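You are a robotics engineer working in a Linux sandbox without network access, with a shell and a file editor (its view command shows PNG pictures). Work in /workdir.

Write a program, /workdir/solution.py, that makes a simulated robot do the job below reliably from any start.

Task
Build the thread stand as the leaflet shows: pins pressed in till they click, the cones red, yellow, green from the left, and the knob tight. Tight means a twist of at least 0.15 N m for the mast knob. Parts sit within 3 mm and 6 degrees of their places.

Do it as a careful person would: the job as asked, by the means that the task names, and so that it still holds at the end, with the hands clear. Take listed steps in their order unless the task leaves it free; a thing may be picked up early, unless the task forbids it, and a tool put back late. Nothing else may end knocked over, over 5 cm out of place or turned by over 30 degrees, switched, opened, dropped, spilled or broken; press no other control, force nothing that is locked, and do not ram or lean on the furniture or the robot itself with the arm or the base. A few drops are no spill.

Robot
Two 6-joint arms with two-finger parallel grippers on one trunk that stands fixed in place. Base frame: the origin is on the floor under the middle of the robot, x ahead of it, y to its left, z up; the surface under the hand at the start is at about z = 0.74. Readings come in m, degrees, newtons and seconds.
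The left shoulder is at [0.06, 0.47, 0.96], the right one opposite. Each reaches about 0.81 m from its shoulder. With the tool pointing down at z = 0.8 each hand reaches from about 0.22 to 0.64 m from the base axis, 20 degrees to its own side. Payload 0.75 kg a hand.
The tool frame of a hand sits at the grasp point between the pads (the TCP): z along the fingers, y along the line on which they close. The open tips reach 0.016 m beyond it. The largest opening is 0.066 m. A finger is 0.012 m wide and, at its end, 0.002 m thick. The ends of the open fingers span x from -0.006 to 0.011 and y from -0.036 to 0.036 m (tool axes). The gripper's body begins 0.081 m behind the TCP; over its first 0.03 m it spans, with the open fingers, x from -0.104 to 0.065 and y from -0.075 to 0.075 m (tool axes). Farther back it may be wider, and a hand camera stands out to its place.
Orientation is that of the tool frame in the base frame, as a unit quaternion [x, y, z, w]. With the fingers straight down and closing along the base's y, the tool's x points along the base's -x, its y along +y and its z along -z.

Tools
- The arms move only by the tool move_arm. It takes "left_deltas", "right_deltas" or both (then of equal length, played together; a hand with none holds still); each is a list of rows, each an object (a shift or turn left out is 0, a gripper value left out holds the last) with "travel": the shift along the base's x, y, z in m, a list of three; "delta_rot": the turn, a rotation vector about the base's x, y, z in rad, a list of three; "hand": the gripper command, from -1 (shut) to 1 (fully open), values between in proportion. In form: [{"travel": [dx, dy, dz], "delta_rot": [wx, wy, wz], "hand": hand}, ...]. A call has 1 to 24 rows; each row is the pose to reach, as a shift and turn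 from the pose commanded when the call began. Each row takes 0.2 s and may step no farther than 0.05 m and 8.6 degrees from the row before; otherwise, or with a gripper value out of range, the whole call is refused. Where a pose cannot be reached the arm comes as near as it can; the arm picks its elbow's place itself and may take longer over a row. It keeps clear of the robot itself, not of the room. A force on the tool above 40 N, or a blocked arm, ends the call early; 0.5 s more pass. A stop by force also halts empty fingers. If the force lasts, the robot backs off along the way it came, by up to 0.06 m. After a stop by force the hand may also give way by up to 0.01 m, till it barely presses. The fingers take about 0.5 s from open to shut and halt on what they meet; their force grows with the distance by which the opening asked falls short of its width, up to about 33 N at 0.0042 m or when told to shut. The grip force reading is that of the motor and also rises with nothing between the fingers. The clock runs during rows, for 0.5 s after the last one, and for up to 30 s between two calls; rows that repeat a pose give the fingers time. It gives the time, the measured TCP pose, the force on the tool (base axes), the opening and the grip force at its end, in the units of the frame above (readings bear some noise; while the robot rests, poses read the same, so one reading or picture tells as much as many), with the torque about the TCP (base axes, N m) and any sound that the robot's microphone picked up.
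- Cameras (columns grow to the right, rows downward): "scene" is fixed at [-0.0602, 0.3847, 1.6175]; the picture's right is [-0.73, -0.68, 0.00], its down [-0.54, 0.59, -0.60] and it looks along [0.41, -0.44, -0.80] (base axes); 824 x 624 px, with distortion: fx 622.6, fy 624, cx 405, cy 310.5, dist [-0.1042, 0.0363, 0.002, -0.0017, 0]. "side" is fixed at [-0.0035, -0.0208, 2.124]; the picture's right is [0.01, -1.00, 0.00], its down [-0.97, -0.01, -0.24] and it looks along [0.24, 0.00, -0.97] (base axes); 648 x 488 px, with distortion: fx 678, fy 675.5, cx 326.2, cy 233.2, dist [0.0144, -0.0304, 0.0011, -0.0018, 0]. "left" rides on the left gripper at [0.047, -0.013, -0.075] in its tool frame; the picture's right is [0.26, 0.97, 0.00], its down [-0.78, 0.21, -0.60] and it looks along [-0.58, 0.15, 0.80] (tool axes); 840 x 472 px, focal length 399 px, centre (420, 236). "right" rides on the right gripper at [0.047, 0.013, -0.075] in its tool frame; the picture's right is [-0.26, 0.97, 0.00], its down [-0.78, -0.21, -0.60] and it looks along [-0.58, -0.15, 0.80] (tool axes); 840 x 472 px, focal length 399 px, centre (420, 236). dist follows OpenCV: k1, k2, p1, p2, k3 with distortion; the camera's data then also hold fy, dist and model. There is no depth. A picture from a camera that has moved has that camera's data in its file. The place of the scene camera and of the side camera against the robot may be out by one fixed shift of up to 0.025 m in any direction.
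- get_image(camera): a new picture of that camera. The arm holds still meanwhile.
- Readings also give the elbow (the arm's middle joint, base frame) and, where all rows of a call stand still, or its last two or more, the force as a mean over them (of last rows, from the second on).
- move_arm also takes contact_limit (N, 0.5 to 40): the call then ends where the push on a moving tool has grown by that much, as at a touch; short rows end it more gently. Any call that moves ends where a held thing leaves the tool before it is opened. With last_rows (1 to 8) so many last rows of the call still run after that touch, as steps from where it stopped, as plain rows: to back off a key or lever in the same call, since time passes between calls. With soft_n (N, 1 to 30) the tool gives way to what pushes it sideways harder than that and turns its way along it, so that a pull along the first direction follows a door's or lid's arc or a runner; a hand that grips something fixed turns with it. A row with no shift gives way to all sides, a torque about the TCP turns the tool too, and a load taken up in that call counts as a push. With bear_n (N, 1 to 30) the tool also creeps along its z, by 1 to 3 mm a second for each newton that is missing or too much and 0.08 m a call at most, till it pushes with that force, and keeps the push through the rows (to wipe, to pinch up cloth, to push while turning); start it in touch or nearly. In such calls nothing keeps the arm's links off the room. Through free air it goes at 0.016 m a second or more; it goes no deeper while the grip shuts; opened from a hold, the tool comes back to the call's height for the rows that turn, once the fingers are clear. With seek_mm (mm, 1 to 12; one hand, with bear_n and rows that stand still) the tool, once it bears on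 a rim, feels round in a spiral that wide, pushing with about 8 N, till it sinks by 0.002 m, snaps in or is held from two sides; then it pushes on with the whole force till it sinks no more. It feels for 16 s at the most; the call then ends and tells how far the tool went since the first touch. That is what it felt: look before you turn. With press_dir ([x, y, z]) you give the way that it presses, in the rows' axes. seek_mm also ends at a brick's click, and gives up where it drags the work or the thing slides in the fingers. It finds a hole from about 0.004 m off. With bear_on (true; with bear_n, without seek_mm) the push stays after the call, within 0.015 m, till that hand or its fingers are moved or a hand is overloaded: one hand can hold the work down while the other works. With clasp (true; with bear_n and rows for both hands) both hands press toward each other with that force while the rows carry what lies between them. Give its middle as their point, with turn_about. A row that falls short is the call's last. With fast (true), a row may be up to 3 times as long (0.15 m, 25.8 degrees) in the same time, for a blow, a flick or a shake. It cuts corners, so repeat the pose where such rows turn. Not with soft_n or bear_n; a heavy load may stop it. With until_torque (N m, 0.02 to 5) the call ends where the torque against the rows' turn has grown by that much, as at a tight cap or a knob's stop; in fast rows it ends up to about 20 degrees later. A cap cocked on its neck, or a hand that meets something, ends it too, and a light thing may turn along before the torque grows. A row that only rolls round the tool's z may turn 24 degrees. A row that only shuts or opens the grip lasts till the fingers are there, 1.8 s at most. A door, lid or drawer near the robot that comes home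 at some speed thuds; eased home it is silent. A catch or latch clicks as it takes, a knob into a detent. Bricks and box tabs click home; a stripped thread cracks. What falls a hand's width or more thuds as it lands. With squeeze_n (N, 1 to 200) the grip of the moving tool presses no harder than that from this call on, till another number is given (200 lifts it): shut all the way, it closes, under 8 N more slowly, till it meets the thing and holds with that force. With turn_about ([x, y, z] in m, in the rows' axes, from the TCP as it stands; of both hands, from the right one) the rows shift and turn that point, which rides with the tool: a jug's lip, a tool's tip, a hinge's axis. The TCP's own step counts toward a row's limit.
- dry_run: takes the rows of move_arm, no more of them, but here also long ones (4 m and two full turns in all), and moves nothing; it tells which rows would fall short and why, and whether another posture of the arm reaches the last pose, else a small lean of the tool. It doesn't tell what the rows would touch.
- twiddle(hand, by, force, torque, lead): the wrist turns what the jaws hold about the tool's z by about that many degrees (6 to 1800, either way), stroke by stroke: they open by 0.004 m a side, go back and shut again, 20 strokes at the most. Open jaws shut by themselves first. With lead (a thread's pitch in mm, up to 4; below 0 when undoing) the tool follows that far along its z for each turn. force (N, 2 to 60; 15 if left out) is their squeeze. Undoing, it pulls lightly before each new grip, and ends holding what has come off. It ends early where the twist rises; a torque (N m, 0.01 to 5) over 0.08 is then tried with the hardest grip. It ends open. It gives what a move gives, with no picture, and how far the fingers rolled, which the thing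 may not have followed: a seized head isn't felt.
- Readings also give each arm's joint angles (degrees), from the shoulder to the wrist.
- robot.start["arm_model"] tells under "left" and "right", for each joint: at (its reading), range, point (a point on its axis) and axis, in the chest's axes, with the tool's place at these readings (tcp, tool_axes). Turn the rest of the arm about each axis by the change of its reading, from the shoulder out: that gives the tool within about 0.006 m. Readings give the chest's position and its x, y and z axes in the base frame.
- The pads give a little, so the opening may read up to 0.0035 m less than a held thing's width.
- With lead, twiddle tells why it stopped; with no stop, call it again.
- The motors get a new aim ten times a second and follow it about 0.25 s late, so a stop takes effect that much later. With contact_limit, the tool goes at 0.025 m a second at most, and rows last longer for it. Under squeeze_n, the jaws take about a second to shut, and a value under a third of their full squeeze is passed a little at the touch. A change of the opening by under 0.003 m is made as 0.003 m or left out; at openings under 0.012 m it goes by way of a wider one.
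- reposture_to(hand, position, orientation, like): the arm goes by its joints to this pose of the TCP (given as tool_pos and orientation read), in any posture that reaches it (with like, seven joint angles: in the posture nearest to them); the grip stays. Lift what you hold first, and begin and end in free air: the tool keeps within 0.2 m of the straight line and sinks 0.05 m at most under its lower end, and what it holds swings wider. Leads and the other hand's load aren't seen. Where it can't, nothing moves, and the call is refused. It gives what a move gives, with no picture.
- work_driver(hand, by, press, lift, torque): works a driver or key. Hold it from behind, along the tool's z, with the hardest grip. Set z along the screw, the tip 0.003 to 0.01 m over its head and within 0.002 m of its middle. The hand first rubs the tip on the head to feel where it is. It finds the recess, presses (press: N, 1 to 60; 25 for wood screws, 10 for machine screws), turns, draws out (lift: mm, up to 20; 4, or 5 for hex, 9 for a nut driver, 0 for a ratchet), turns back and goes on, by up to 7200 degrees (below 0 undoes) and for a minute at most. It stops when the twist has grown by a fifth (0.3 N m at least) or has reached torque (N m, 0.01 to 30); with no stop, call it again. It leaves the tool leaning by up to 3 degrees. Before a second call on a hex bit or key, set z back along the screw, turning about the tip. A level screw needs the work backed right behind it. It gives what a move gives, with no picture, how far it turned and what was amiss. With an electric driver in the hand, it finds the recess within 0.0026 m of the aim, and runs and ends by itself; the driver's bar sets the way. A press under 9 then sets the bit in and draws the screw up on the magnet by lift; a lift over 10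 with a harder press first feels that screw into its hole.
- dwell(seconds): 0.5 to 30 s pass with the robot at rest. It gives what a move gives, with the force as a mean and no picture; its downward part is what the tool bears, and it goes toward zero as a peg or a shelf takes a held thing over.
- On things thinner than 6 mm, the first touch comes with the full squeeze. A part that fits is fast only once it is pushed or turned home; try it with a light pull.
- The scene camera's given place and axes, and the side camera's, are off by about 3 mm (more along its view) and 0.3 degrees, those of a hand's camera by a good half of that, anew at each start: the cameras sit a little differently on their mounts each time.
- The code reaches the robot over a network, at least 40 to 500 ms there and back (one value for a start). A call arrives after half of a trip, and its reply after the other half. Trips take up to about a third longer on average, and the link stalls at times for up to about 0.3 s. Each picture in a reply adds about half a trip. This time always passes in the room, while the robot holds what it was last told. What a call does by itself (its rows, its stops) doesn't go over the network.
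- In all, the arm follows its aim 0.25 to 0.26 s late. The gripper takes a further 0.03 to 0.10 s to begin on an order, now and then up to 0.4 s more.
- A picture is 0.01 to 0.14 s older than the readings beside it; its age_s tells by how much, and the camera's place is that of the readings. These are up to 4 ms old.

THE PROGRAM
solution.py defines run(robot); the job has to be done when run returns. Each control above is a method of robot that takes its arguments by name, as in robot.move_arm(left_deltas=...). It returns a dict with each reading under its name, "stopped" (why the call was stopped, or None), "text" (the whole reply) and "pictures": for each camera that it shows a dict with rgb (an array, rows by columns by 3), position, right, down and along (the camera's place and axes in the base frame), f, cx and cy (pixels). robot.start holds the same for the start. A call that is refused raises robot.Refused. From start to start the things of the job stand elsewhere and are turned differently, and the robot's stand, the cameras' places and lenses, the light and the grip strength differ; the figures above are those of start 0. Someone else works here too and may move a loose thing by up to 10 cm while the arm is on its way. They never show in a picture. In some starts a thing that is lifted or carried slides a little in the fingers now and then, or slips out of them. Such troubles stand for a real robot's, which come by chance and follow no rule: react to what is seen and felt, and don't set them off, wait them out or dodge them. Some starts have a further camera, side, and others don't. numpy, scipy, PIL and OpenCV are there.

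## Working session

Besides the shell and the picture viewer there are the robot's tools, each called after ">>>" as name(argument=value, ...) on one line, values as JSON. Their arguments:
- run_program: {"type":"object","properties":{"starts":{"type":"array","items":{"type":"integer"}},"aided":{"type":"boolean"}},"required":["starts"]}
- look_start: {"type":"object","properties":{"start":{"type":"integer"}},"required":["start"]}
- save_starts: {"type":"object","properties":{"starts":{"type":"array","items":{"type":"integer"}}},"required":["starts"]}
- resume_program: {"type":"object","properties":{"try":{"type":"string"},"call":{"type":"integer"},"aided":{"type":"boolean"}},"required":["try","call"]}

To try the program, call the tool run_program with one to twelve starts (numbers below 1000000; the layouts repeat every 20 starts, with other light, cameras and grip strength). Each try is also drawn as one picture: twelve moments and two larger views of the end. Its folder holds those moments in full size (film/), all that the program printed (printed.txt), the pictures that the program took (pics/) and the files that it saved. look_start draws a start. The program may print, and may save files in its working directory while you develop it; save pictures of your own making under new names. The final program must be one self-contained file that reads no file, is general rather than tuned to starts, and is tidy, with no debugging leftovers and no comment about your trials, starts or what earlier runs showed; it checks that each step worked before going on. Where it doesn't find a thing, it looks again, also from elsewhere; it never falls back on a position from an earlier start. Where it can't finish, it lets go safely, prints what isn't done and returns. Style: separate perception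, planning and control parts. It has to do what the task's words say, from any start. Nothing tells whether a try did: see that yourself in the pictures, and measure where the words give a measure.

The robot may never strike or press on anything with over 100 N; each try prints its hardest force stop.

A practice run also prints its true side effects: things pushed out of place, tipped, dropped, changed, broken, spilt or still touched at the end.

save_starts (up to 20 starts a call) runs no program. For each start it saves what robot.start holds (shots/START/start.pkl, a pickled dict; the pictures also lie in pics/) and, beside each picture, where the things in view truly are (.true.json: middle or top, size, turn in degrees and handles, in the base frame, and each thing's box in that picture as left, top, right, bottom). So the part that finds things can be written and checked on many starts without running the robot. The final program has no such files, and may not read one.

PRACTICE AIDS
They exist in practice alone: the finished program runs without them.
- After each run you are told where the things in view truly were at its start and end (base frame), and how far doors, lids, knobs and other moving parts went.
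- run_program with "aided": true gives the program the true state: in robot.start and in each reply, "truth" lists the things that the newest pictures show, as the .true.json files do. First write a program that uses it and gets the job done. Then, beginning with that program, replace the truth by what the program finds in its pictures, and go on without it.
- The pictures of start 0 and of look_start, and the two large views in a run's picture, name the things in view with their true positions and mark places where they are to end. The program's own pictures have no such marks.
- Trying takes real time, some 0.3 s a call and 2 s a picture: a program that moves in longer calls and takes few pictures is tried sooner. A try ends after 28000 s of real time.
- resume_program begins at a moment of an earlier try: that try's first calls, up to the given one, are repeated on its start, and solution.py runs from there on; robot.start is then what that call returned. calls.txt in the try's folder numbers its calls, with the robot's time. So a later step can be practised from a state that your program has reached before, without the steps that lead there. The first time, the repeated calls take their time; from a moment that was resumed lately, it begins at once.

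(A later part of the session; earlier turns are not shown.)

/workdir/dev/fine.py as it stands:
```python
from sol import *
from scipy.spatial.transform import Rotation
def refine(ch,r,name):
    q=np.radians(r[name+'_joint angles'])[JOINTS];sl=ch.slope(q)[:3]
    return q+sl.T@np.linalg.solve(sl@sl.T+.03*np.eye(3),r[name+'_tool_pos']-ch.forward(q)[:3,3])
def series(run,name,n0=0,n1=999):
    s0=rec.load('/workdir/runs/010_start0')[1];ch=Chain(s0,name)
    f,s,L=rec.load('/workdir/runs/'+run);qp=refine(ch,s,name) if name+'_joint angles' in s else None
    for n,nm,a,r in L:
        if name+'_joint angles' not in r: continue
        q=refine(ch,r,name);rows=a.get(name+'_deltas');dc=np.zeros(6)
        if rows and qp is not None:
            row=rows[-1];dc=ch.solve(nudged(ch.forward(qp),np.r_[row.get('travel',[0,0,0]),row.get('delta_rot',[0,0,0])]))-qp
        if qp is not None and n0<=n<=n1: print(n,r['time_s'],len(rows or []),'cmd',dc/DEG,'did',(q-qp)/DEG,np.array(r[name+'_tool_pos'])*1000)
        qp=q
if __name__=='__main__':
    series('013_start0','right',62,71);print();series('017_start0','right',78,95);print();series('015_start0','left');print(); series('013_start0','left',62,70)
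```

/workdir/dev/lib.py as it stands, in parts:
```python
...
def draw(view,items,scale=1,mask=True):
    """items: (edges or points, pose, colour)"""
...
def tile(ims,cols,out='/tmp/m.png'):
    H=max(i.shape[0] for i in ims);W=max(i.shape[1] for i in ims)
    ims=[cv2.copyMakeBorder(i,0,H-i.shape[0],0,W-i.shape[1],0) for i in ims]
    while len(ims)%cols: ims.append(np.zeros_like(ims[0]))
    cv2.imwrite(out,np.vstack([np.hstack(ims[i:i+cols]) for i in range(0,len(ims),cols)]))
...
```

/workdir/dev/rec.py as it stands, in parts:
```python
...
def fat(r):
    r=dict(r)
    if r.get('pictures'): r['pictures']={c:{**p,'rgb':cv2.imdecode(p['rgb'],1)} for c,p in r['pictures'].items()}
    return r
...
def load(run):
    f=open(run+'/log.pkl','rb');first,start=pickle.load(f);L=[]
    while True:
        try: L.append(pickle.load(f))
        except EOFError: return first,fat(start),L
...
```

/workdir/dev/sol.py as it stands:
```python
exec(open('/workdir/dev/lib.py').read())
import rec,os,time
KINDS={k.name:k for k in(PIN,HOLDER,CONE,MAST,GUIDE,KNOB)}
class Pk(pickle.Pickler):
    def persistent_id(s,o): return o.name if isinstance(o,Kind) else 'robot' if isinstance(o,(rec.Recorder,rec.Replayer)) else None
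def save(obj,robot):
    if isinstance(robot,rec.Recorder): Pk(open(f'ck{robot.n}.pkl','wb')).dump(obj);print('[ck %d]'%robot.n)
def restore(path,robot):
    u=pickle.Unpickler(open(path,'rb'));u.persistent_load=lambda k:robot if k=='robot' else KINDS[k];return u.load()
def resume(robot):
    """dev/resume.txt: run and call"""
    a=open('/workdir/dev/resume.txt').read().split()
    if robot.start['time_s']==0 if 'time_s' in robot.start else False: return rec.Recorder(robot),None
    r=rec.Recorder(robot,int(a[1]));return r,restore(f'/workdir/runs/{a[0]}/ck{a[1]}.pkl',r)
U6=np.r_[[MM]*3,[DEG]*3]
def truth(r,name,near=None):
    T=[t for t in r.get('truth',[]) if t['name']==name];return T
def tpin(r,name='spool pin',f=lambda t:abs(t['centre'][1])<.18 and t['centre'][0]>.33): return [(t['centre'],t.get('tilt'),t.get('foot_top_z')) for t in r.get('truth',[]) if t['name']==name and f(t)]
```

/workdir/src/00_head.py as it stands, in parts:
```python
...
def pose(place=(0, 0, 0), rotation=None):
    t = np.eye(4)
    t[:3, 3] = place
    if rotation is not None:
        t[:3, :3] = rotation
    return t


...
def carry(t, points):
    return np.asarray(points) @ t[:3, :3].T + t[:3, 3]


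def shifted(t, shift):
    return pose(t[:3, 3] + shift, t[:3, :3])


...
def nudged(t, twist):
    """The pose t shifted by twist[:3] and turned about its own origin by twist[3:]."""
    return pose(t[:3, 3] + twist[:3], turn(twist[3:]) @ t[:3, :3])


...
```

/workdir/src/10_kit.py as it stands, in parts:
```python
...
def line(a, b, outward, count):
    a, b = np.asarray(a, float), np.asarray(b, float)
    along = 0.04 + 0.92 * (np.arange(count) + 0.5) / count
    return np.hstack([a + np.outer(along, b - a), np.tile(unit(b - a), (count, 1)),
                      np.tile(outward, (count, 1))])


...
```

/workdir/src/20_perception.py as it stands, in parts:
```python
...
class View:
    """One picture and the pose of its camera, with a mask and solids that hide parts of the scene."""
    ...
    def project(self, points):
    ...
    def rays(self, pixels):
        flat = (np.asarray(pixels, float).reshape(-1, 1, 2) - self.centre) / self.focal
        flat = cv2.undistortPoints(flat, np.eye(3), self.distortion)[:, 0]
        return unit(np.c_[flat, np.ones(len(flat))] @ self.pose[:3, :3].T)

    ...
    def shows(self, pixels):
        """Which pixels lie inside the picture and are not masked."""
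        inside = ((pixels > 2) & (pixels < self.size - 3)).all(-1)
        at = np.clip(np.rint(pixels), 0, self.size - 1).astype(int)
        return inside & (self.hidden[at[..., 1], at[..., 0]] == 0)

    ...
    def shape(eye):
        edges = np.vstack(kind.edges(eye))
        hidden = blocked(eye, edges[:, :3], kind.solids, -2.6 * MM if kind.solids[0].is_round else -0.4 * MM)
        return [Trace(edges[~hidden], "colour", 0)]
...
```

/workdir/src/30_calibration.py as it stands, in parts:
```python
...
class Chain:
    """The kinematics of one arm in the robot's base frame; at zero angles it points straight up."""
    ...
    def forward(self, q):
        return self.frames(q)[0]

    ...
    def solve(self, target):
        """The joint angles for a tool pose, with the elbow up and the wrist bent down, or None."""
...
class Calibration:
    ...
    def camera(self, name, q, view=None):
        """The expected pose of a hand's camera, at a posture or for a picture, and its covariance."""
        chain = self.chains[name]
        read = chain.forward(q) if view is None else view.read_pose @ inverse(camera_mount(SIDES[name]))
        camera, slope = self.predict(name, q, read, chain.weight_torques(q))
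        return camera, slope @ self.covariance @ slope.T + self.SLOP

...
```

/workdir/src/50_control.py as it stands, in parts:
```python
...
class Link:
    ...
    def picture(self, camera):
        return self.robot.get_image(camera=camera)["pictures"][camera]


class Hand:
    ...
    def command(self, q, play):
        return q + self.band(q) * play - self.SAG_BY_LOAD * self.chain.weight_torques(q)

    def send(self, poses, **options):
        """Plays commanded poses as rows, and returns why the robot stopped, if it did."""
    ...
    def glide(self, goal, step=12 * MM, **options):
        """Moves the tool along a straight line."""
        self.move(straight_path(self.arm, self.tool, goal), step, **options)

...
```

>>> resume_program(try="010_start0", call=61)

```text
start 0: the program ran to its end; ended at 294 s after 157 calls; force stops 0; side effects: cs pin1 is still touched; picture: runs/018_start0/film.png
truly, at the start (base frame, m): cone holder middle [0.345, -0.22, 0.764], turned -90.0 degrees; serger cone middle [0.412, 0.172, 0.801], turned -51.0 degrees; cone holder middle [0.383, -0.287, 0.764], turned 86.0 degrees; serger cone middle [0.518, 0.277, 0.801], turned 43.0 degrees; cone holder middle [0.345, -0.36, 0.764], turned -90.0 degrees; serger cone middle [0.29, 0.2, 0.801], turned -90.0 degrees; square mast middle [0.43, -0.288, 0.766], turned 2.0 degrees; thread guide middle [0.509, -0.285, 0.763], turned 90.0 degrees; spool pin middle [0.27, -0.22, 0.795], turned -90.0 degrees; spool pin middle [0.27, -0.28, 0.795], turned -90.0 degrees; spool pin middle [0.27, -0.34, 0.795], turned -90.0 degrees; mast knob middle [0.262, 0.267, 0.757], turned 21.0 degrees; stand base middle [0.372, -0.02, 0.772], turned -90.0 degrees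; cone stand board middle [0.38, -0.02, 0.751], turned -90.0 degrees; thread stand leaflet middle [0.625, -0.02, 0.883], turned -90.0 degrees
truly, at the end (base frame, m): cone holder middle [0.345, -0.22, 0.764], turned -90.0 degrees; serger cone middle [0.412, 0.172, 0.801], turned -51.0 degrees; cone holder middle [0.383, -0.287, 0.764], turned 86.0 degrees; serger cone middle [0.518, 0.277, 0.801], turned 43.0 degrees; cone holder middle [0.345, -0.36, 0.764], turned -90.0 degrees; serger cone middle [0.29, 0.2, 0.801], turned -90.0 degrees; square mast middle [0.43, -0.288, 0.766], turned -6.0 degrees; thread guide middle [0.509, -0.285, 0.763], turned 90.0 degrees; spool pin middle [0.27, -0.22, 0.795], turned -90.0 degrees; spool pin middle [0.362, -0.103, 0.86], turned -90.0 degrees; spool pin middle [0.27, -0.34, 0.795], turned -90.0 degrees; mast knob middle [0.262, 0.267, 0.757], turned 21.0 degrees; stand base middle [0.372, -0.02, 0.772], turned -90.0 degrees; cone stand board middle [0.38, -0.02, 0.751], turned -90.0 degrees; thread stand leaflet middle [0.625, -0.02, 0.883], turned -90.0 degrees
```

```bash
cd /workdir; cat > dev/stair.py <<'E'
import pickle,numpy as np,cv2,sys
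D=pickle.load(open(sys.argv[1],'rb'));DEG=np.pi/180
im=np.full((800,1500,3),255,np.uint8)
for b,js in enumerate(((0,1),(2,5),(3,4))):
    d=D[52*b:52*b+52];c=np.array([x[0] for x in d])/DEG;q=np.array([x[1] for x in d])/DEG;p=np.array([x[2] for x in d]);S=d[0][3][:3]
    use=[j for j in js if j!=5];f=np.linalg.lstsq(S[:,use],(p-p[0]).T,rcond=None)[0]/DEG
    for j in js:
        ox,oy=(j%3)*500+20,(j//3)*400+300;sc=100 if j==1 else 170
        for y,col in ((c[:,j]-c[0,j],(0,0,0)),(q[:,j]-q[0,j],(0,0,255)))+(((f[use.index(j)],(255,0,0)),) if j!=5 else ()):
            P=np.int32(np.c_[ox+np.arange(52)*9,oy-y*sc]);cv2.polylines(im,[P],False,col,1)
            for u in P: cv2.circle(im,tuple(u),2,col,-1)
        cv2.putText(im,'j%d'%j,(ox,oy-250),0,1,(0,0,0))
cv2.imwrite('/tmp/m.png',im)
E
python3 dev/stair.py runs/018_start0/D.pkl
```

```text
(no output)
```

View /tmp/m.png

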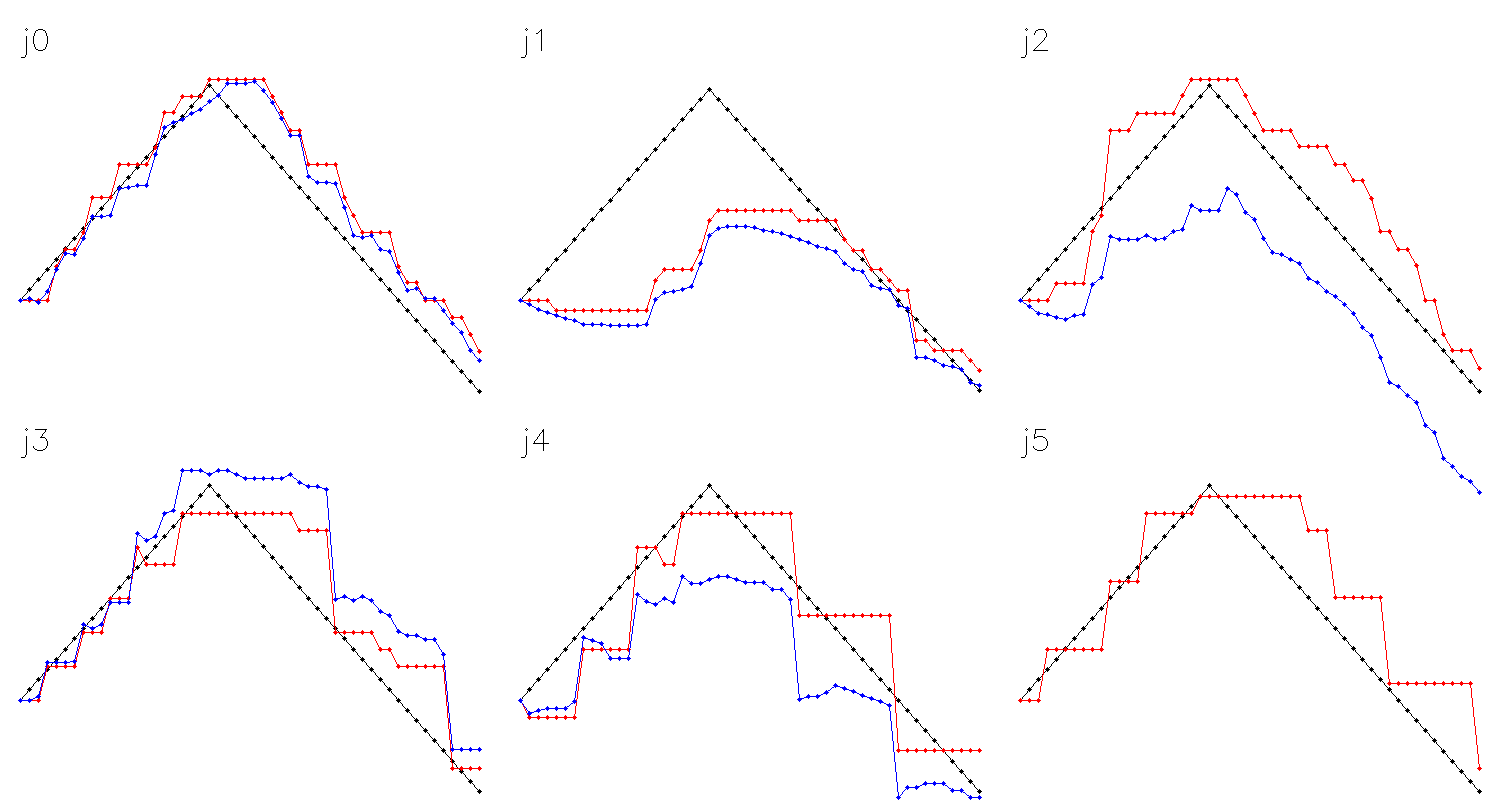

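```bash
cd /workdir; cat > dev/exp.py <<'E'
import sys;sys.path.insert(0,'/workdir/dev')
from sol import *
def run(robot):
    robot,(w,tr)=resume(robot)
    h=tr.hand;h.aim=h.chain.forward(h.command(h.q,h.play));h.glide(shifted(h.tool,25*MM*Z));rng=np.random.default_rng(1)
    qc=h.chain.solve(h.aim);qc[1]+=1.4*DEG;back=np.array([1,-2.2,-1,1,1,1])*DEG
    for name,prof in (('step',[1,1,0,0]),('two',[1,1,.5,0,0]),('slow',[1,1,.75,.5,.25,0,0]),('big',[2,2,1.3,.6,0,0]),('bigstep',[2,2,0,0]),('dither',[1,1,-.8,-.8,.6,.6,-.45,-.45,.3,.3,0,0])):
        E=[];P=[]
        for k in range(14):
            g=qc+rng.normal(0,.12,6)*DEG
            h.send([h.chain.forward(g+back*p) for p in prof]);E.append((g-h.q)/DEG);P.append((w.link.reading['right_tool_pos']-h.chain.forward(g)[:3,3])/MM)
        E=np.array(E)[1:];P=np.array(P)[1:];print(name,'mean',E.mean(0),'sd',E.std(0),'pos sd',P.std(0))
E
```

```text
(no output)
```

>>> resume_program(try="010_start0", call=61)

```text
start 0: the program crashed; ended at 200 s after 44 calls; force stops 0; side effects: cs pin1 is still touched; picture: runs/019_start0/film.png
truly, at the start (base frame, m): cone holder middle [0.345, -0.22, 0.764], turned -90.0 degrees; serger cone middle [0.412, 0.172, 0.801], turned -51.0 degrees; cone holder middle [0.383, -0.287, 0.764], turned 86.0 degrees; serger cone middle [0.518, 0.277, 0.801], turned 43.0 degrees; cone holder middle [0.345, -0.36, 0.764], turned -90.0 degrees; serger cone middle [0.29, 0.2, 0.801], turned -90.0 degrees; square mast middle [0.43, -0.288, 0.766], turned 2.0 degrees; thread guide middle [0.509, -0.285, 0.763], turned 90.0 degrees; spool pin middle [0.27, -0.22, 0.795], turned -90.0 degrees; spool pin middle [0.27, -0.28, 0.795], turned -90.0 degrees; spool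 pin middle [0.27, -0.34, 0.795], turned -90.0 degrees; mast knob middle [0.262, 0.267, 0.757], turned 21.0 degrees; stand base middle [0.372, -0.02, 0.772], turned -90.0 degrees; cone stand board middle [0.38, -0.02, 0.751], turned -90.0 degrees; thread stand leaflet middle [0.625, -0.02, 0.883], turned -90.0 degrees
truly, at the end (base frame, m): cone holder middle [0.345, -0.22, 0.764], turned -90.0 degrees; serger cone middle [0.412, 0.172, 0.801], turned -51.0 degrees; cone holder middle [0.383, -0.287, 0.764], turned 86.0 degrees; serger cone middle [0.518, 0.277, 0.801], turned 43.0 degrees; cone holder middle [0.345, -0.36, 0.764], turned -90.0 degrees; serger cone middle [0.29, 0.2, 0.801], turned -90.0 degrees; square mast middle [0.43, -0.288, 0.766], turned -6.0 degrees; thread guide middle [0.509, -0.285, 0.763], turned 90.0 degrees; spool pin middle [0.27, -0.22, 0.795], turned -90.0 degrees; spool pin middle [0.352, -0.106, 0.843], turned -90.0 degrees; spool pin middle [0.27, -0.34, 0.795], turned -90.0 degrees; mast knob middle [0.262, 0.267, 0.757], turned 21.0 degrees; stand base middle [0.372, -0.02, 0.772], turned -90.0 degrees; cone stand board middle [0.38, -0.02, 0.751], turned -90.0 degrees; thread stand leaflet middle [0.625, -0.02, 0.883], turned -90.0 degrees
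step mean [-0.03 -0.16  0.04  0.13  0.11 -0.29] sd [0.13 0.17 0.25 0.11 0.17 0.17] pos sd [0.9  1.15 0.78]
two mean [ 0.03 -0.01 -0.33  0.11  0.32 -0.37] sd [0.12 0.14 0.27 0.08 0.25 0.16] pos sd [1.13 0.63 0.8 ]
slow mean [-0.1  -0.06 -0.25  0.12  0.2  -0.41] sd [0.05 0.13 0.27 0.08 0.21 0.15] pos sd [0.9  1.04 1.26]
Traceback (most recent call last):
  File "/workdir/src/50_control.py", line 15, in call
    self.reading = getattr(self.robot, tool)(**arguments)
                   ~~~~~~~~~~~~~~~~~~~~~~~~~^^^^^^^^^^^^^
  File "/workdir/dev/rec.py", line 18, in call
    r=getattr(s.r,name)(**a);s.n+=1;pickle.dump((s.n,name,a,slim(r)),s.f);s.f.flush();s.last=r;return r
Refused: row 1 steps farther than a row can; nothing moved

The above exception was the direct cause of the following exception:

Traceback (most recent call last):
  File "<string>", line 11, in run
  File "/workdir/src/50_control.py", line 72, in send
    stopped = self.link.call("move_arm", **{f"{self.name}_deltas": rows}, **options)["stopped"]
              ~~~~~~~~~~~~~~^^^^^^^^^^^^^^^^^^^^^^^^^^^^^^^^^^^^^^^^^^^^^^^^^^^^^^^^
  File "/workdir/src/50_control.py", line 17, in call
    raise Setback(f"the robot refused a call: {refusal}") from refusal
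sol.Setback: the robot refused a call: row 1 steps farther than a row can; nothing moved
```

```bash
cd /workdir/dev; cat > fine2.py <<'E'
from fine import *
s0=rec.load('/workdir/runs/010_start0')[1];ch=Chain(s0,'right')
for run,rng in (('019_start0',slice(1,44)),('018_start0',slice(105,157))):
  f,s,L=rec.load('/workdir/runs/'+run);acc=None
  for i,(n,nm,a,r) in enumerate(L):
    q=np.radians(r['right_joint angles'])[JOINTS];row=a['right_deltas'][-1]
    t=pose(r['right_tool_pos'],Rotation.from_quat(r['right_orientation']).as_matrix())
    acc=t if acc is None or i==rng.start else nudged(acc,np.r_[row['travel'],row['delta_rot']])
    if rng.start<=i<rng.stop and (run[2]=='9' or i%2): print(n,r['time_s'],(ch.solve(acc)-q)/DEG,gap(acc,t)/U6,r['right_wrist_force'])
E
python3 fine2.py
```

```text
63 128.5 [ 0.03 -0.04  0.06 -0.04 -0.14  0.05] [0. 0. 0. 0. 0. 0.] [-0.2, 0.3, 3.7]
64 130.0 [-0.07  0.33 -0.53  0.05 -0.15  0.07] [ 2.18  1.95 -0.47  0.25 -0.06 -0.17] [0.9, 1.6, 4.6]
65 131.5 [-0.1   0.54 -0.83  0.09  0.25 -0.03] [ 2.33  1.87 -0.26  0.09  0.08 -0.1 ] [1.4, 0.9, 4.4]
66 132.9 [-0.1   0.33 -0.37 -0.02  0.01  0.02] [ 2.15  0.29 -0.44  0.06 -0.03 -0.1 ] [2.1, 1.4, 3.5]
67 134.4 [-0.23  0.24 -0.19 -0.03 -0.13  0.03] [ 2.77 -0.57 -0.66  0.13 -0.1  -0.23] [1.8, 1.9, 3.3]
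68 135.9 [-0.16  0.03 -0.12  0.16 -0.07 -0.22] [0.97 0.23 0.55 0.14 0.04 0.06] [-0.5, -1.1, 2.3]
69 137.3 [-0.07  0.36 -0.55 -0.07  0.1   0.02] [ 1.97  1.28 -0.09  0.1  -0.06 -0.  ] [1.5, 1.8, 3.6]
70 138.8 [-0.02  0.25 -0.39 -0.17 -0.05 -0.06] [ 1.51  1.18 -0.42 -0.08 -0.18  0.15] [1.3, 2.0, 3.7]
71 140.2 [-0.04  0.27 -0.44  0.12  0.14  0.34] [ 0.92  1.33  0.04  0.14  0.07 -0.36] [0.8, 0.2, 3.1]
72 141.7 [ 0.09  0.63 -0.86 -0.08  0.3  -0.04] [ 1.64  2.64 -0.97 -0.03  0.03  0.24] [1.0, 1.9, 3.3]
73 143.2 [ 0.1   0.2  -0.69  0.09  0.07  0.34] [ 1.43  3.37  1.55  0.25 -0.18 -0.15] [-2.4, -2.6, 1.8]
74 144.6 [ 0.22  0.25 -0.67  0.25  0.4   0.37] [-0.65  3.58  1.68  0.08  0.17 -0.1 ] [0.1, 0.8, 3.7]
75 146.1 [-0.21  0.55 -0.95  0.13  0.31  0.12] [ 2.85  1.78  0.03  0.14  0.14 -0.24] [1.2, 1.9, 3.4]
76 147.6 [-0.12  0.51 -0.78  0.04  0.15  0.06] [ 2.41  1.86 -0.51  0.12 -0.01 -0.05] [1.3, 2.0, 3.5]
77 149.2 [-0.01  0.44 -0.95 -0.08  0.5   0.26] [ 1.91  2.45  1.09 -0.02  0.01 -0.11] [1.5, 2.1, 3.9]
78 150.9 [-0.01  0.49 -0.89 -0.01  0.28 -0.07] [ 2.23  2.97  0.41  0.21 -0.09  0.22] [1.1, 1.6, 3.8]
79 152.6 [-0.33  0.37 -1.05  0.06 -0.03 -0.29] [ 5.44  2.35  2.05  0.53 -0.3  -0.06] [-1.9, -1.4, 2.4]
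80 154.2 [ 0.07  0.44 -1.03  0.06  0.45  0.02] [1.7  3.15 1.26 0.12 0.01 0.12] [-0.3, -0.3, 2.6]
81 156.0 [ 0.1   0.55 -1.16 -0.06  0.53  0.3 ] [ 2.12  3.38  0.99 -0.03 -0.02 -0.16] [0.9, 2.0, 2.9]
82 157.7 [-0.11  0.66 -1.06  0.07  0.33 -0.22] [ 2.76  2.44 -0.53  0.03  0.05  0.1 ] [1.5, 1.2, 3.7]
83 159.3 [-0.03  0.28 -0.37 -0.01 -0.15 -0.12] [ 1.29  1.46 -0.79  0.11 -0.13  0.24] [1.0, 0.6, 4.2]
84 161.0 [ 0.14  0.53 -0.88 -0.14  0.11 -0.03] [ 2.    3.35 -0.33 -0.01 -0.27  0.27] [1.1, 1.1, 3.8]
85 162.7 [-0.16  0.4  -0.6   0.02  0.01 -0.01] [ 2.29  1.48 -0.2   0.1  -0.08 -0.06] [0.4, -0.2, 2.9]
86 164.3 [-0.01  0.83 -1.51 -0.11  0.84 -0.01] [ 3.36  3.16  0.33 -0.21  0.07  0.15] [1.3, 2.0, 3.3]
87 166.0 [ 0.05  0.51 -1.    0.17  0.48  0.26] [ 1.49  2.74  0.65  0.05  0.09 -0.23] [1.3, 1.5, 4.1]
88 167.7 [ 0.09  0.39 -1.    0.11  0.5   0.1 ] [1.2  3.37 1.24 0.13 0.1  0.05] [1.7, 1.6, 3.5]
89 169.3 [ 0.15  0.38 -0.83  0.02  0.46  0.07] [ 0.99  2.98  1.33  0.1  -0.01  0.1 ] [1.6, 2.2, 4.0]
90 171.0 [ 0.01  0.49 -0.89  0.1   0.29  0.03] [ 1.6   2.87  0.53  0.05 -0.02  0.07] [-0.8, 0.2, 2.8]
91 173.1 [-0.08  0.55 -0.78  0.13  0.05 -0.08] [ 2.89  2.34 -0.94  0.16  0.   -0.11] [0.5, 1.6, 2.7]
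92 175.2 [-0.21  0.36 -0.55  0.08  0.03 -0.34] [ 2.77  0.33 -0.81  0.08  0.03  0.05] [1.5, 2.0, 3.5]
93 177.2 [-0.15  0.58 -0.99  0.06  0.16  0.16] [ 3.37  2.64 -0.47  0.09 -0.08 -0.21] [0.7, 1.2, 3.5]
94 179.3 [-0.1   0.37 -0.86 -0.06  0.09  0.15] [ 3.97  2.5   1.07  0.35 -0.23 -0.27] [-0.2, -0.9, 3.3]
95 181.3 [-0.1   0.54 -0.87  0.22  0.18 -0.18] [ 2.19  2.37 -0.18  0.25  0.16 -0.09] [1.4, 2.5, 3.9]
96 183.4 [-0.15  0.33 -0.55  0.06  0.22 -0.25] [ 2.05  1.02  0.26 -0.02  0.03  0.12] [0.9, 1.2, 3.2]
97 185.5 [-0.09  0.36 -0.43  0.04 -0.07 -0.13] [ 1.44  1.43 -1.26  0.12 -0.03  0.06] [1.5, 1.7, 4.0]
98 187.6 [-0.15  0.28 -0.6   0.15 -0.07 -0.14] [ 2.73  1.55  0.35  0.34 -0.18 -0.05] [-1.7, -0.6, 3.0]
99 189.6 [-0.06  0.24 -1.01  0.02  0.21  0.09] [ 3.29  3.35  2.58  0.44 -0.33 -0.07] [-5.2, -5.6, 1.7]
100 191.7 [-0.05  0.45 -0.85  0.05  0.3   0.06] [ 2.38  2.13  0.57 -0.02 -0.06 -0.09] [1.8, 2.1, 4.1]
101 193.8 [-0.15  0.57 -0.83 -0.03  0.3  -0.04] [ 2.82  0.76 -0.57 -0.05  0.12 -0.07] [2.5, 2.2, 4.0]
102 195.8 [-0.16  0.59 -1.04 -0.09  0.37  0.07] [ 3.67  2.08  0.23 -0.01 -0.08 -0.12] [0.3, 1.9, 4.0]
103 197.9 [-0.2   0.64 -1.35  0.03  0.77  0.03] [ 3.52  2.42  1.26 -0.04  0.07 -0.1 ] [2.2, 2.0, 4.2]
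104 200.0 [-0.09  0.34 -1.22 -0.04  0.01 -0.  ] [ 5.05  4.32  3.29  0.66 -0.64 -0.02] [-5.6, -6.9, 1.4]
167 239.3 [-0.02 -0.08  0.16 -0.05 -0.15  0.01] [0. 0. 0. 0. 0. 0.] [0.7, 2.1, -0.3]
169 241.4 [-0.02 -0.08  0.06  0.07  0.07  0.  ] [-0.67 -0.25 -0.08 -0.02  0.16 -0.04] [3.5, 3.3, -0.3]
171 243.6 [-0.02  0.02  0.06 -0.01  0.19  0.1 ] [-0.73 -0.7  -0.16 -0.24  0.25  0.03] [3.1, 3.8, -0.4]
173 245.7 [-0.02  0.02  0.06  0.11  0.31  0.1 ] [-1.2  -0.64 -0.24 -0.26  0.41 -0.01] [0.7, 1.3, -0.1]
175 247.8 [-0.02  0.02  0.06  0.03  0.02 -0.11] [-0.46 -0.19 -0.32 -0.11  0.14  0.2 ] [-0.6, -0.5, -1.3]
177 249.9 [-0.02  0.02  0.06 -0.05  0.14 -0.11] [-0.93 -0.84 -0.5  -0.23  0.26  0.27] [-2.3, -0.9, -2.0]
179 252.1 [-0.02  0.02  0.16  0.07  0.26 -0.12] [-1.49 -0.88 -0.57 -0.24  0.43  0.23] [-0.5, -1.5, -1.4]
181 254.2 [-0.02  0.02  0.36 -0.01 -0.22 -0.12] [-0.46 -0.83 -1.44 -0.2   0.12  0.18] [-1.8, -2.4, -0.2]
183 256.4 [-0.02  0.02  0.36  0.12  0.   -0.32] [-0.63 -1.17 -1.51 -0.21  0.29  0.25] [1.7, 2.2, 0.4]
185 258.5 [-0.12  0.03  0.36 -0.06 -0.18 -0.33] [-0.29 -1.42 -1.78 -0.1   0.13  0.31] [-5.0, -5.0, -2.1]
187 260.6 [-0.02  0.03  0.36  0.06 -0.06 -0.23] [-0.96 -1.56 -1.85 -0.12  0.29  0.17] [-0.2, 0.2, -1.3]
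189 262.7 [-0.02  0.03  0.36  0.06 -0.06 -0.23] [-0.86 -1.46 -1.85 -0.12  0.29  0.17] [-0.1, 0.2, -0.5]
191 264.9 [-0.02  0.03  0.36 -0.06 -0.18 -0.23] [-0.39 -1.42 -1.98 -0.21  0.09  0.21] [0.1, 0.2, -0.7]
193 267.0 [-0.02  0.02  0.36 -0.18 -0.3  -0.22] [ 0.07 -1.37 -2.01 -0.24  0.03  0.25] [-0.8, -0.7, 0.0]
195 269.1 [-0.02  0.02  0.36 -0.31 -0.42 -0.22] [ 0.54 -1.43 -2.04 -0.23 -0.13  0.29] [-1.6, -1.6, -1.6]
197 271.2 [-0.02  0.02  0.46 -0.43 -0.54 -0.22] [ 1.01 -1.58 -2.27 -0.21 -0.3   0.33] [-5.5, -6.1, 0.1]
199 273.4 [-0.02  0.02  0.36 -0.45 -0.06 -0.21] [ 0.07 -2.84 -2.4  -0.57 -0.11  0.38] [2.3, 3.7, 0.3]
201 275.5 [-0.02  0.02  0.36 -0.57 -0.18 -0.21] [ 0.64 -2.69 -2.42 -0.56 -0.28  0.42] [2.4, 1.9, 0.0]
203 277.6 [-0.02  0.02  0.36 -0.09 -0.29 -0.4 ] [-0.2  -1.24 -2.04 -0.23  0.04  0.46] [-1.8, -1.6, -0.3]
205 279.7 [-0.02  0.02  0.36 -0.21 -0.41 -0.4 ] [ 0.27 -1.3  -2.06 -0.22 -0.12  0.5 ] [-1.8, -2.0, -0.9]
207 281.9 [-0.02  0.02  0.46 -0.23 -0.53 -0.1 ] [ 0.53 -1.15 -2.18 -0.15 -0.14  0.17] [-0.5, -0.5, 0.5]
209 284.1 [-0.02  0.02  0.36 -0.25  0.15 -0.09] [-0.5  -2.3  -1.9  -0.55  0.16  0.23] [5.3, 6.2, 0.2]
211 286.3 [-0.02  0.02  0.26 -0.38  0.03 -0.09] [ 0.16 -2.05 -1.72 -0.53 -0.01  0.27] [1.6, 2.0, -2.1]
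213 288.4 [-0.02  0.12  0.26 -0.5  -0.09 -0.08] [ 0.73 -1.9  -1.73 -0.52 -0.17  0.31] [1.8, 1.3, -0.1]
215 290.5 [-0.02  0.12  0.26 -0.02 -0.21 -0.18] [-0.31 -0.55 -1.54 -0.16  0.04  0.13] [-0.9, -0.1, -0.4]
217 292.7 [-0.02  0.12  0.26 -0.14 -0.33 -0.17] [ 0.16 -0.6  -1.55 -0.14 -0.12  0.17] [-0.6, -0.5, 0.5]
```

```bash
cd /workdir; ls runs/017_start0/film runs/017_start0/pics | head -40; python3 - <<'E'
import cv2,glob,numpy as np
f=sorted(glob.glob('/workdir/runs/017_start0/film/*'))
p=sorted(glob.glob('/workdir/runs/017_start0/pics/*left.png'))
a=cv2.imread(f[-1]);b=cv2.rotate(cv2.imread(p[-1]),cv2.ROTATE_180);b=np.uint8(255*(b/255)**.6)
print(f[-1],a.shape)
H=max(a.shape[0],b.shape[0]);cv2.imwrite('/tmp/m.png',np.hstack([cv2.copyMakeBorder(i,0,H-i.shape[0],0,0,0) for i in(a,b)]))
E
```

```text
runs/017_start0/film:
00_140s.png
01_140s.png
02_147s.png
03_147s.png
04_147s.png
05_156s.png
06_156s.png
07_164s.png
08_164s.png
09_164s.png
10_167s.png
11_167s.png

runs/017_start0/pics:
102_left.json
102_left.png
115_left.json
115_left.png
118_left.json
118_left.png
121_left.json
121_left.png
125_left.json
125_left.png
127_left.json
127_left.png
/workdir/runs/017_start0/film/11_167s.png (400, 640, 3)
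```

View /tmp/m.png

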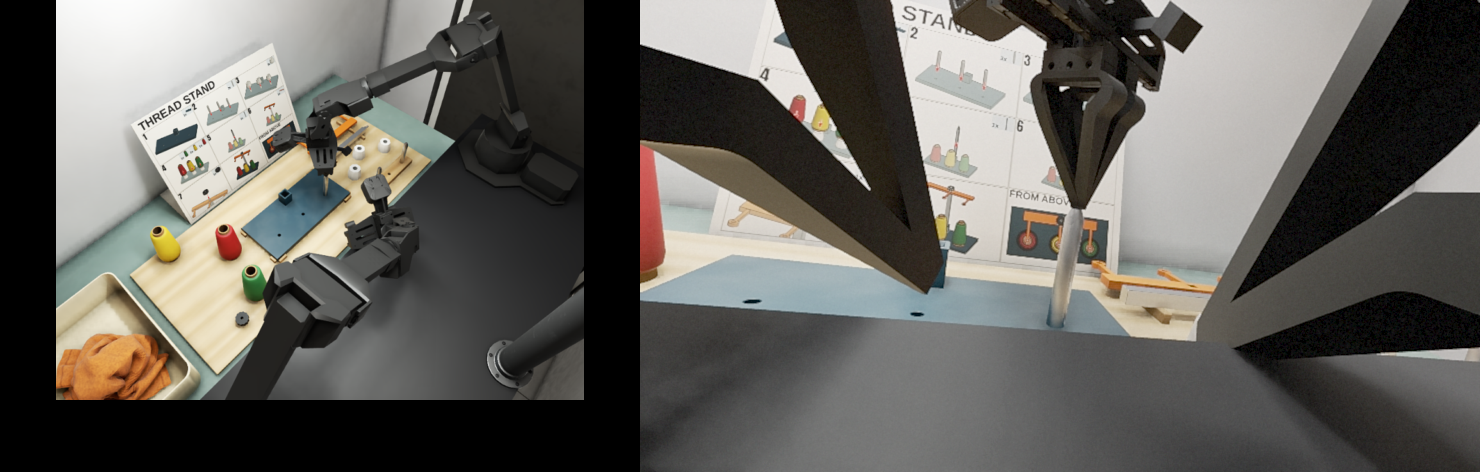

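```bash
cd /workdir/dev; cat > plat.py <<'E'
from sol import *
import json
def edge(v,cols,rows,dark_below=True):
    g=cv2.GaussianBlur(v.rgb.mean(2),(0,0),1);out=[]
    return g
st=pickle.load(open('/workdir/shots/0/start.pkl','rb'))
f,s,L=rec.load('/workdir/runs/017_start0');r=rec.fat([l for l in L if l[1]=='get_image'][-1][3])
ims=[]
u=View(r['pictures']['left']);w=restore('/workdir/runs/010_start0/ck61.pkl',None)
o=w.hands[0];w.link.reading=[l for l in L if l[1]=='move_arm'][-1][3]
u.pose=w.calibration.camera('left',o.q,u)[0];B=nudged(w.calibration.first_stand,w.calibration.state[:6]);print('stand',B[:3,3],'eye',carry(B,u.eye))
def xz(v,px,B=np.eye(4)):
    d=v.rays(px)@B[:3,:3].T;e=carry(B,v.eye)
    return [(z,(e+d*((z-e[2])/d[:,2:]))[:,0].round(4).tolist()) for z in(.79,.80,.81,.82,.83)]
px=np.array([[839-(700-640),471-305],[839-(1100-640),471-333],[839-(1450-640),471-358]]);print(xz(u,px,B))
for k in (0,2,10,11):
  st=pickle.load(open(f'/workdir/shots/{k}/start.pkl','rb'))
  for c in('scene','side'):
    if c in st['pictures']:
        v=View(st['pictures'][c]);ims.append(draw(v,[(line([x,-.7,z],[x,.7,z],X,60),pose(),col) for x,z,col in((.2,.81,(0,0,255)),(.22,.81,(0,255,0)))],mask=False))
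tile(ims[:4],2)
E
python3 plat.py
```

```text
Traceback (most recent call last):
  File "/workdir/dev/plat.py", line 10, in <module>
    o=w.hands[0];w.link.reading=[l for l in L if l[1]=='move_arm'][-1][3]
      ^^^^^^^
AttributeError: 'tuple' object has no attribute 'hands'
```

View /tmp/m.png

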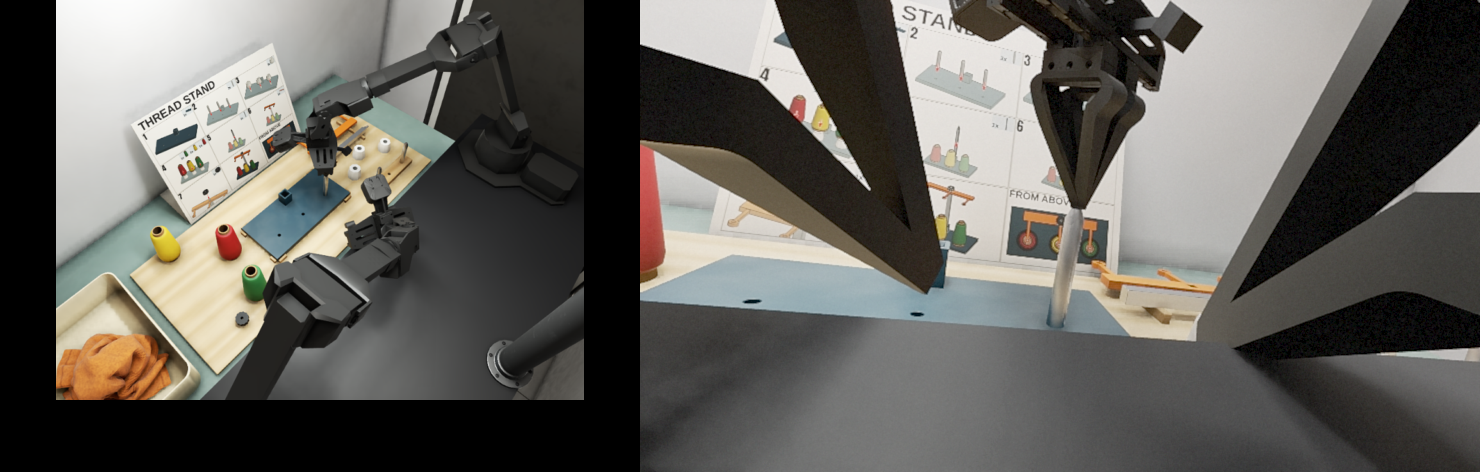

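```bash
cd /workdir/dev; sed -i "s/w=restore('\/workdir\/runs\/010_start0\/ck61.pkl',None)/w=restore('\/workdir\/runs\/010_start0\/ck61.pkl',rec.Replayer('\/workdir\/runs\/010_start0'))[0]/" plat.py; python3 plat.py
```

```text
stand [ 0.38 -0.02  0.75] eye [ 0.12 -0.04  0.86]
[(0.79, [0.2844, 0.2886, 0.2939]), (0.8, [0.2612, 0.2647, 0.2694]), (0.81, [0.238, 0.2409, 0.2448]), (0.82, [0.2147, 0.2171, 0.2202]), (0.83, [0.1915, 0.1933, 0.1957])]
```

View /tmp/m.png

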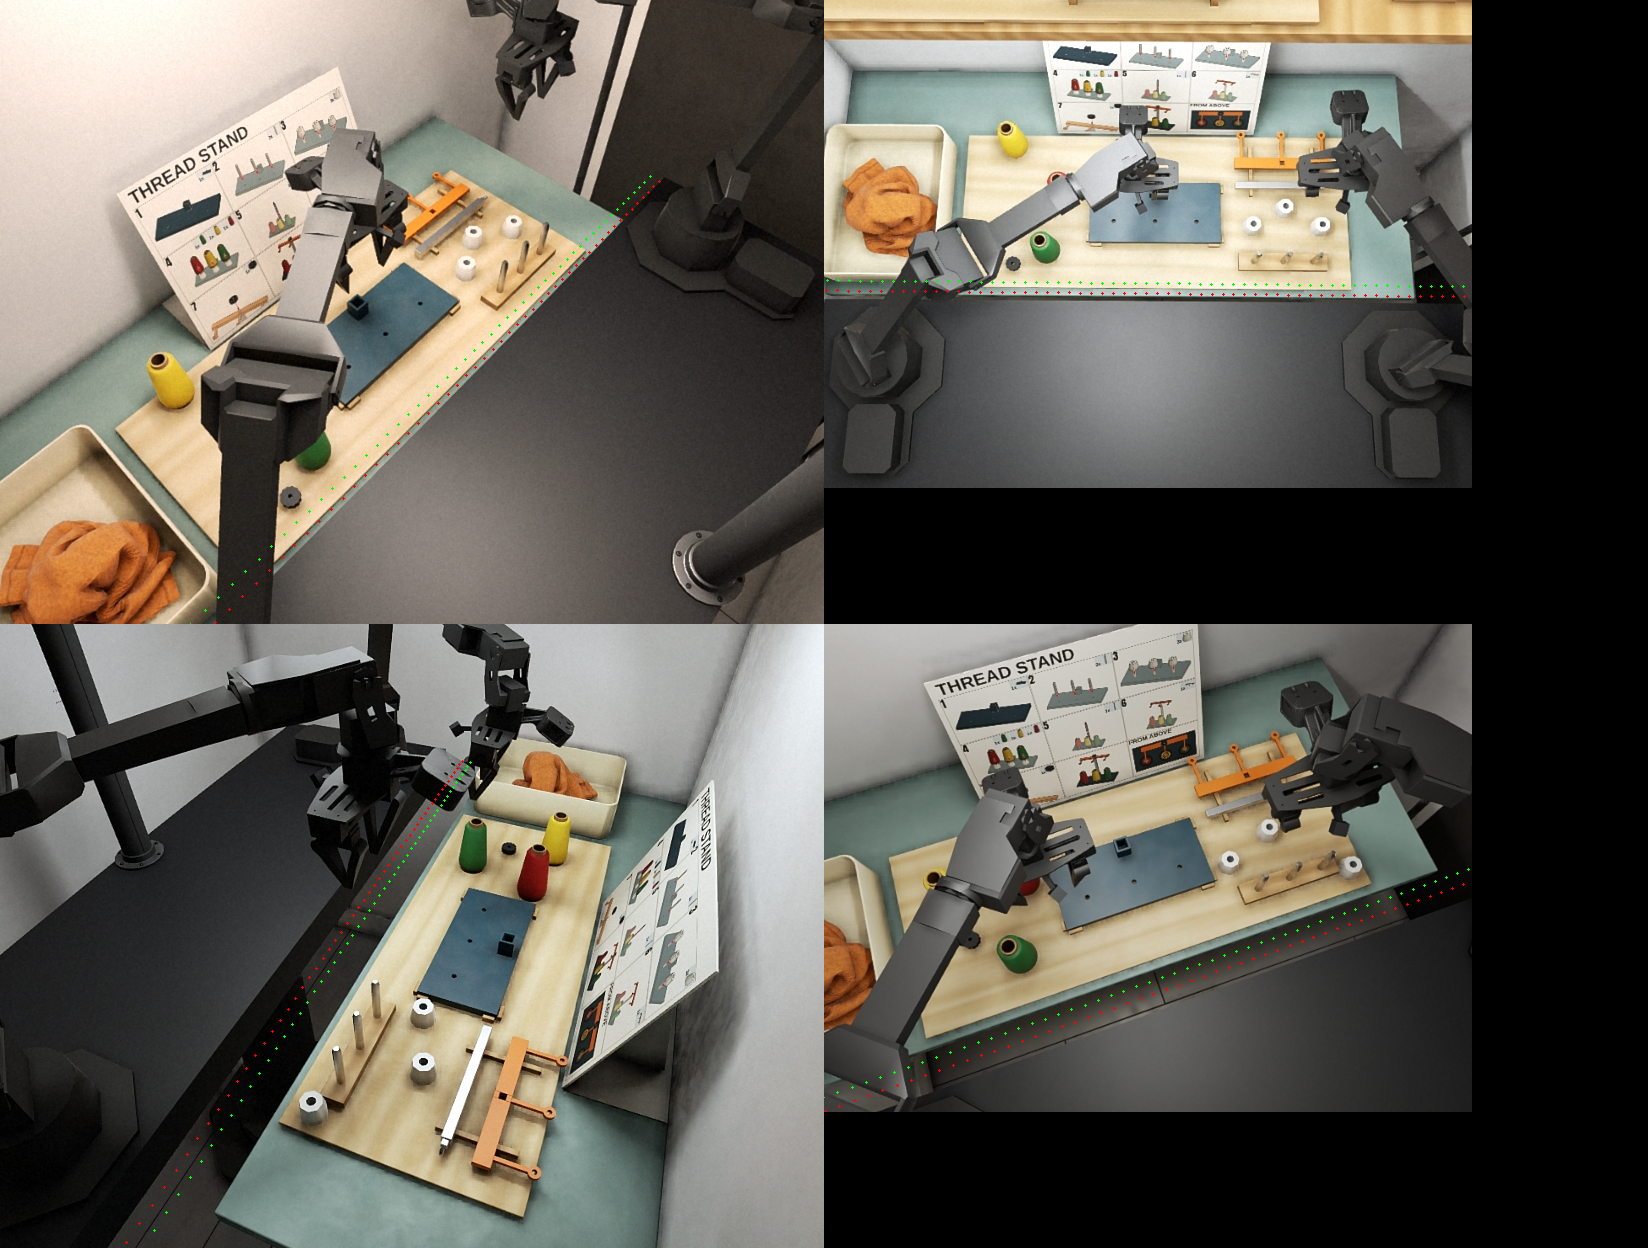

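```bash
cd /workdir/dev; cat > shelf.py <<'E'
from sol import *
ims=[]
for k in sorted(map(int,os.listdir('/workdir/shots'))):
  st=pickle.load(open(f'/workdir/shots/{k}/start.pkl','rb'))
  for c in('scene','side'):
    if c in st['pictures']:
        v=View(st['pictures'][c])
        # does the camera cover the space above the leaflet?
        P=np.array([[.55,y,1.3] for y in(-.3,0,.3)])
        if v.shows(v.project(P)).any() and v.eye[2]>1.32:
            im=draw(v,[(line([x,-.7,z],[x,.7,z],X,30),pose(),col) for x,z,col in((.5,1.3,(0,0,255)),)],mask=False);cv2.putText(im,f'{k} {c} {v.eye.round(2)}',(5,40),0,1,(255,0,0),2);ims.append(cv2.resize(im,(380,285)))
print(len(ims));tile(ims[:20],5)
E
python3 shelf.py
```

```text
45
```

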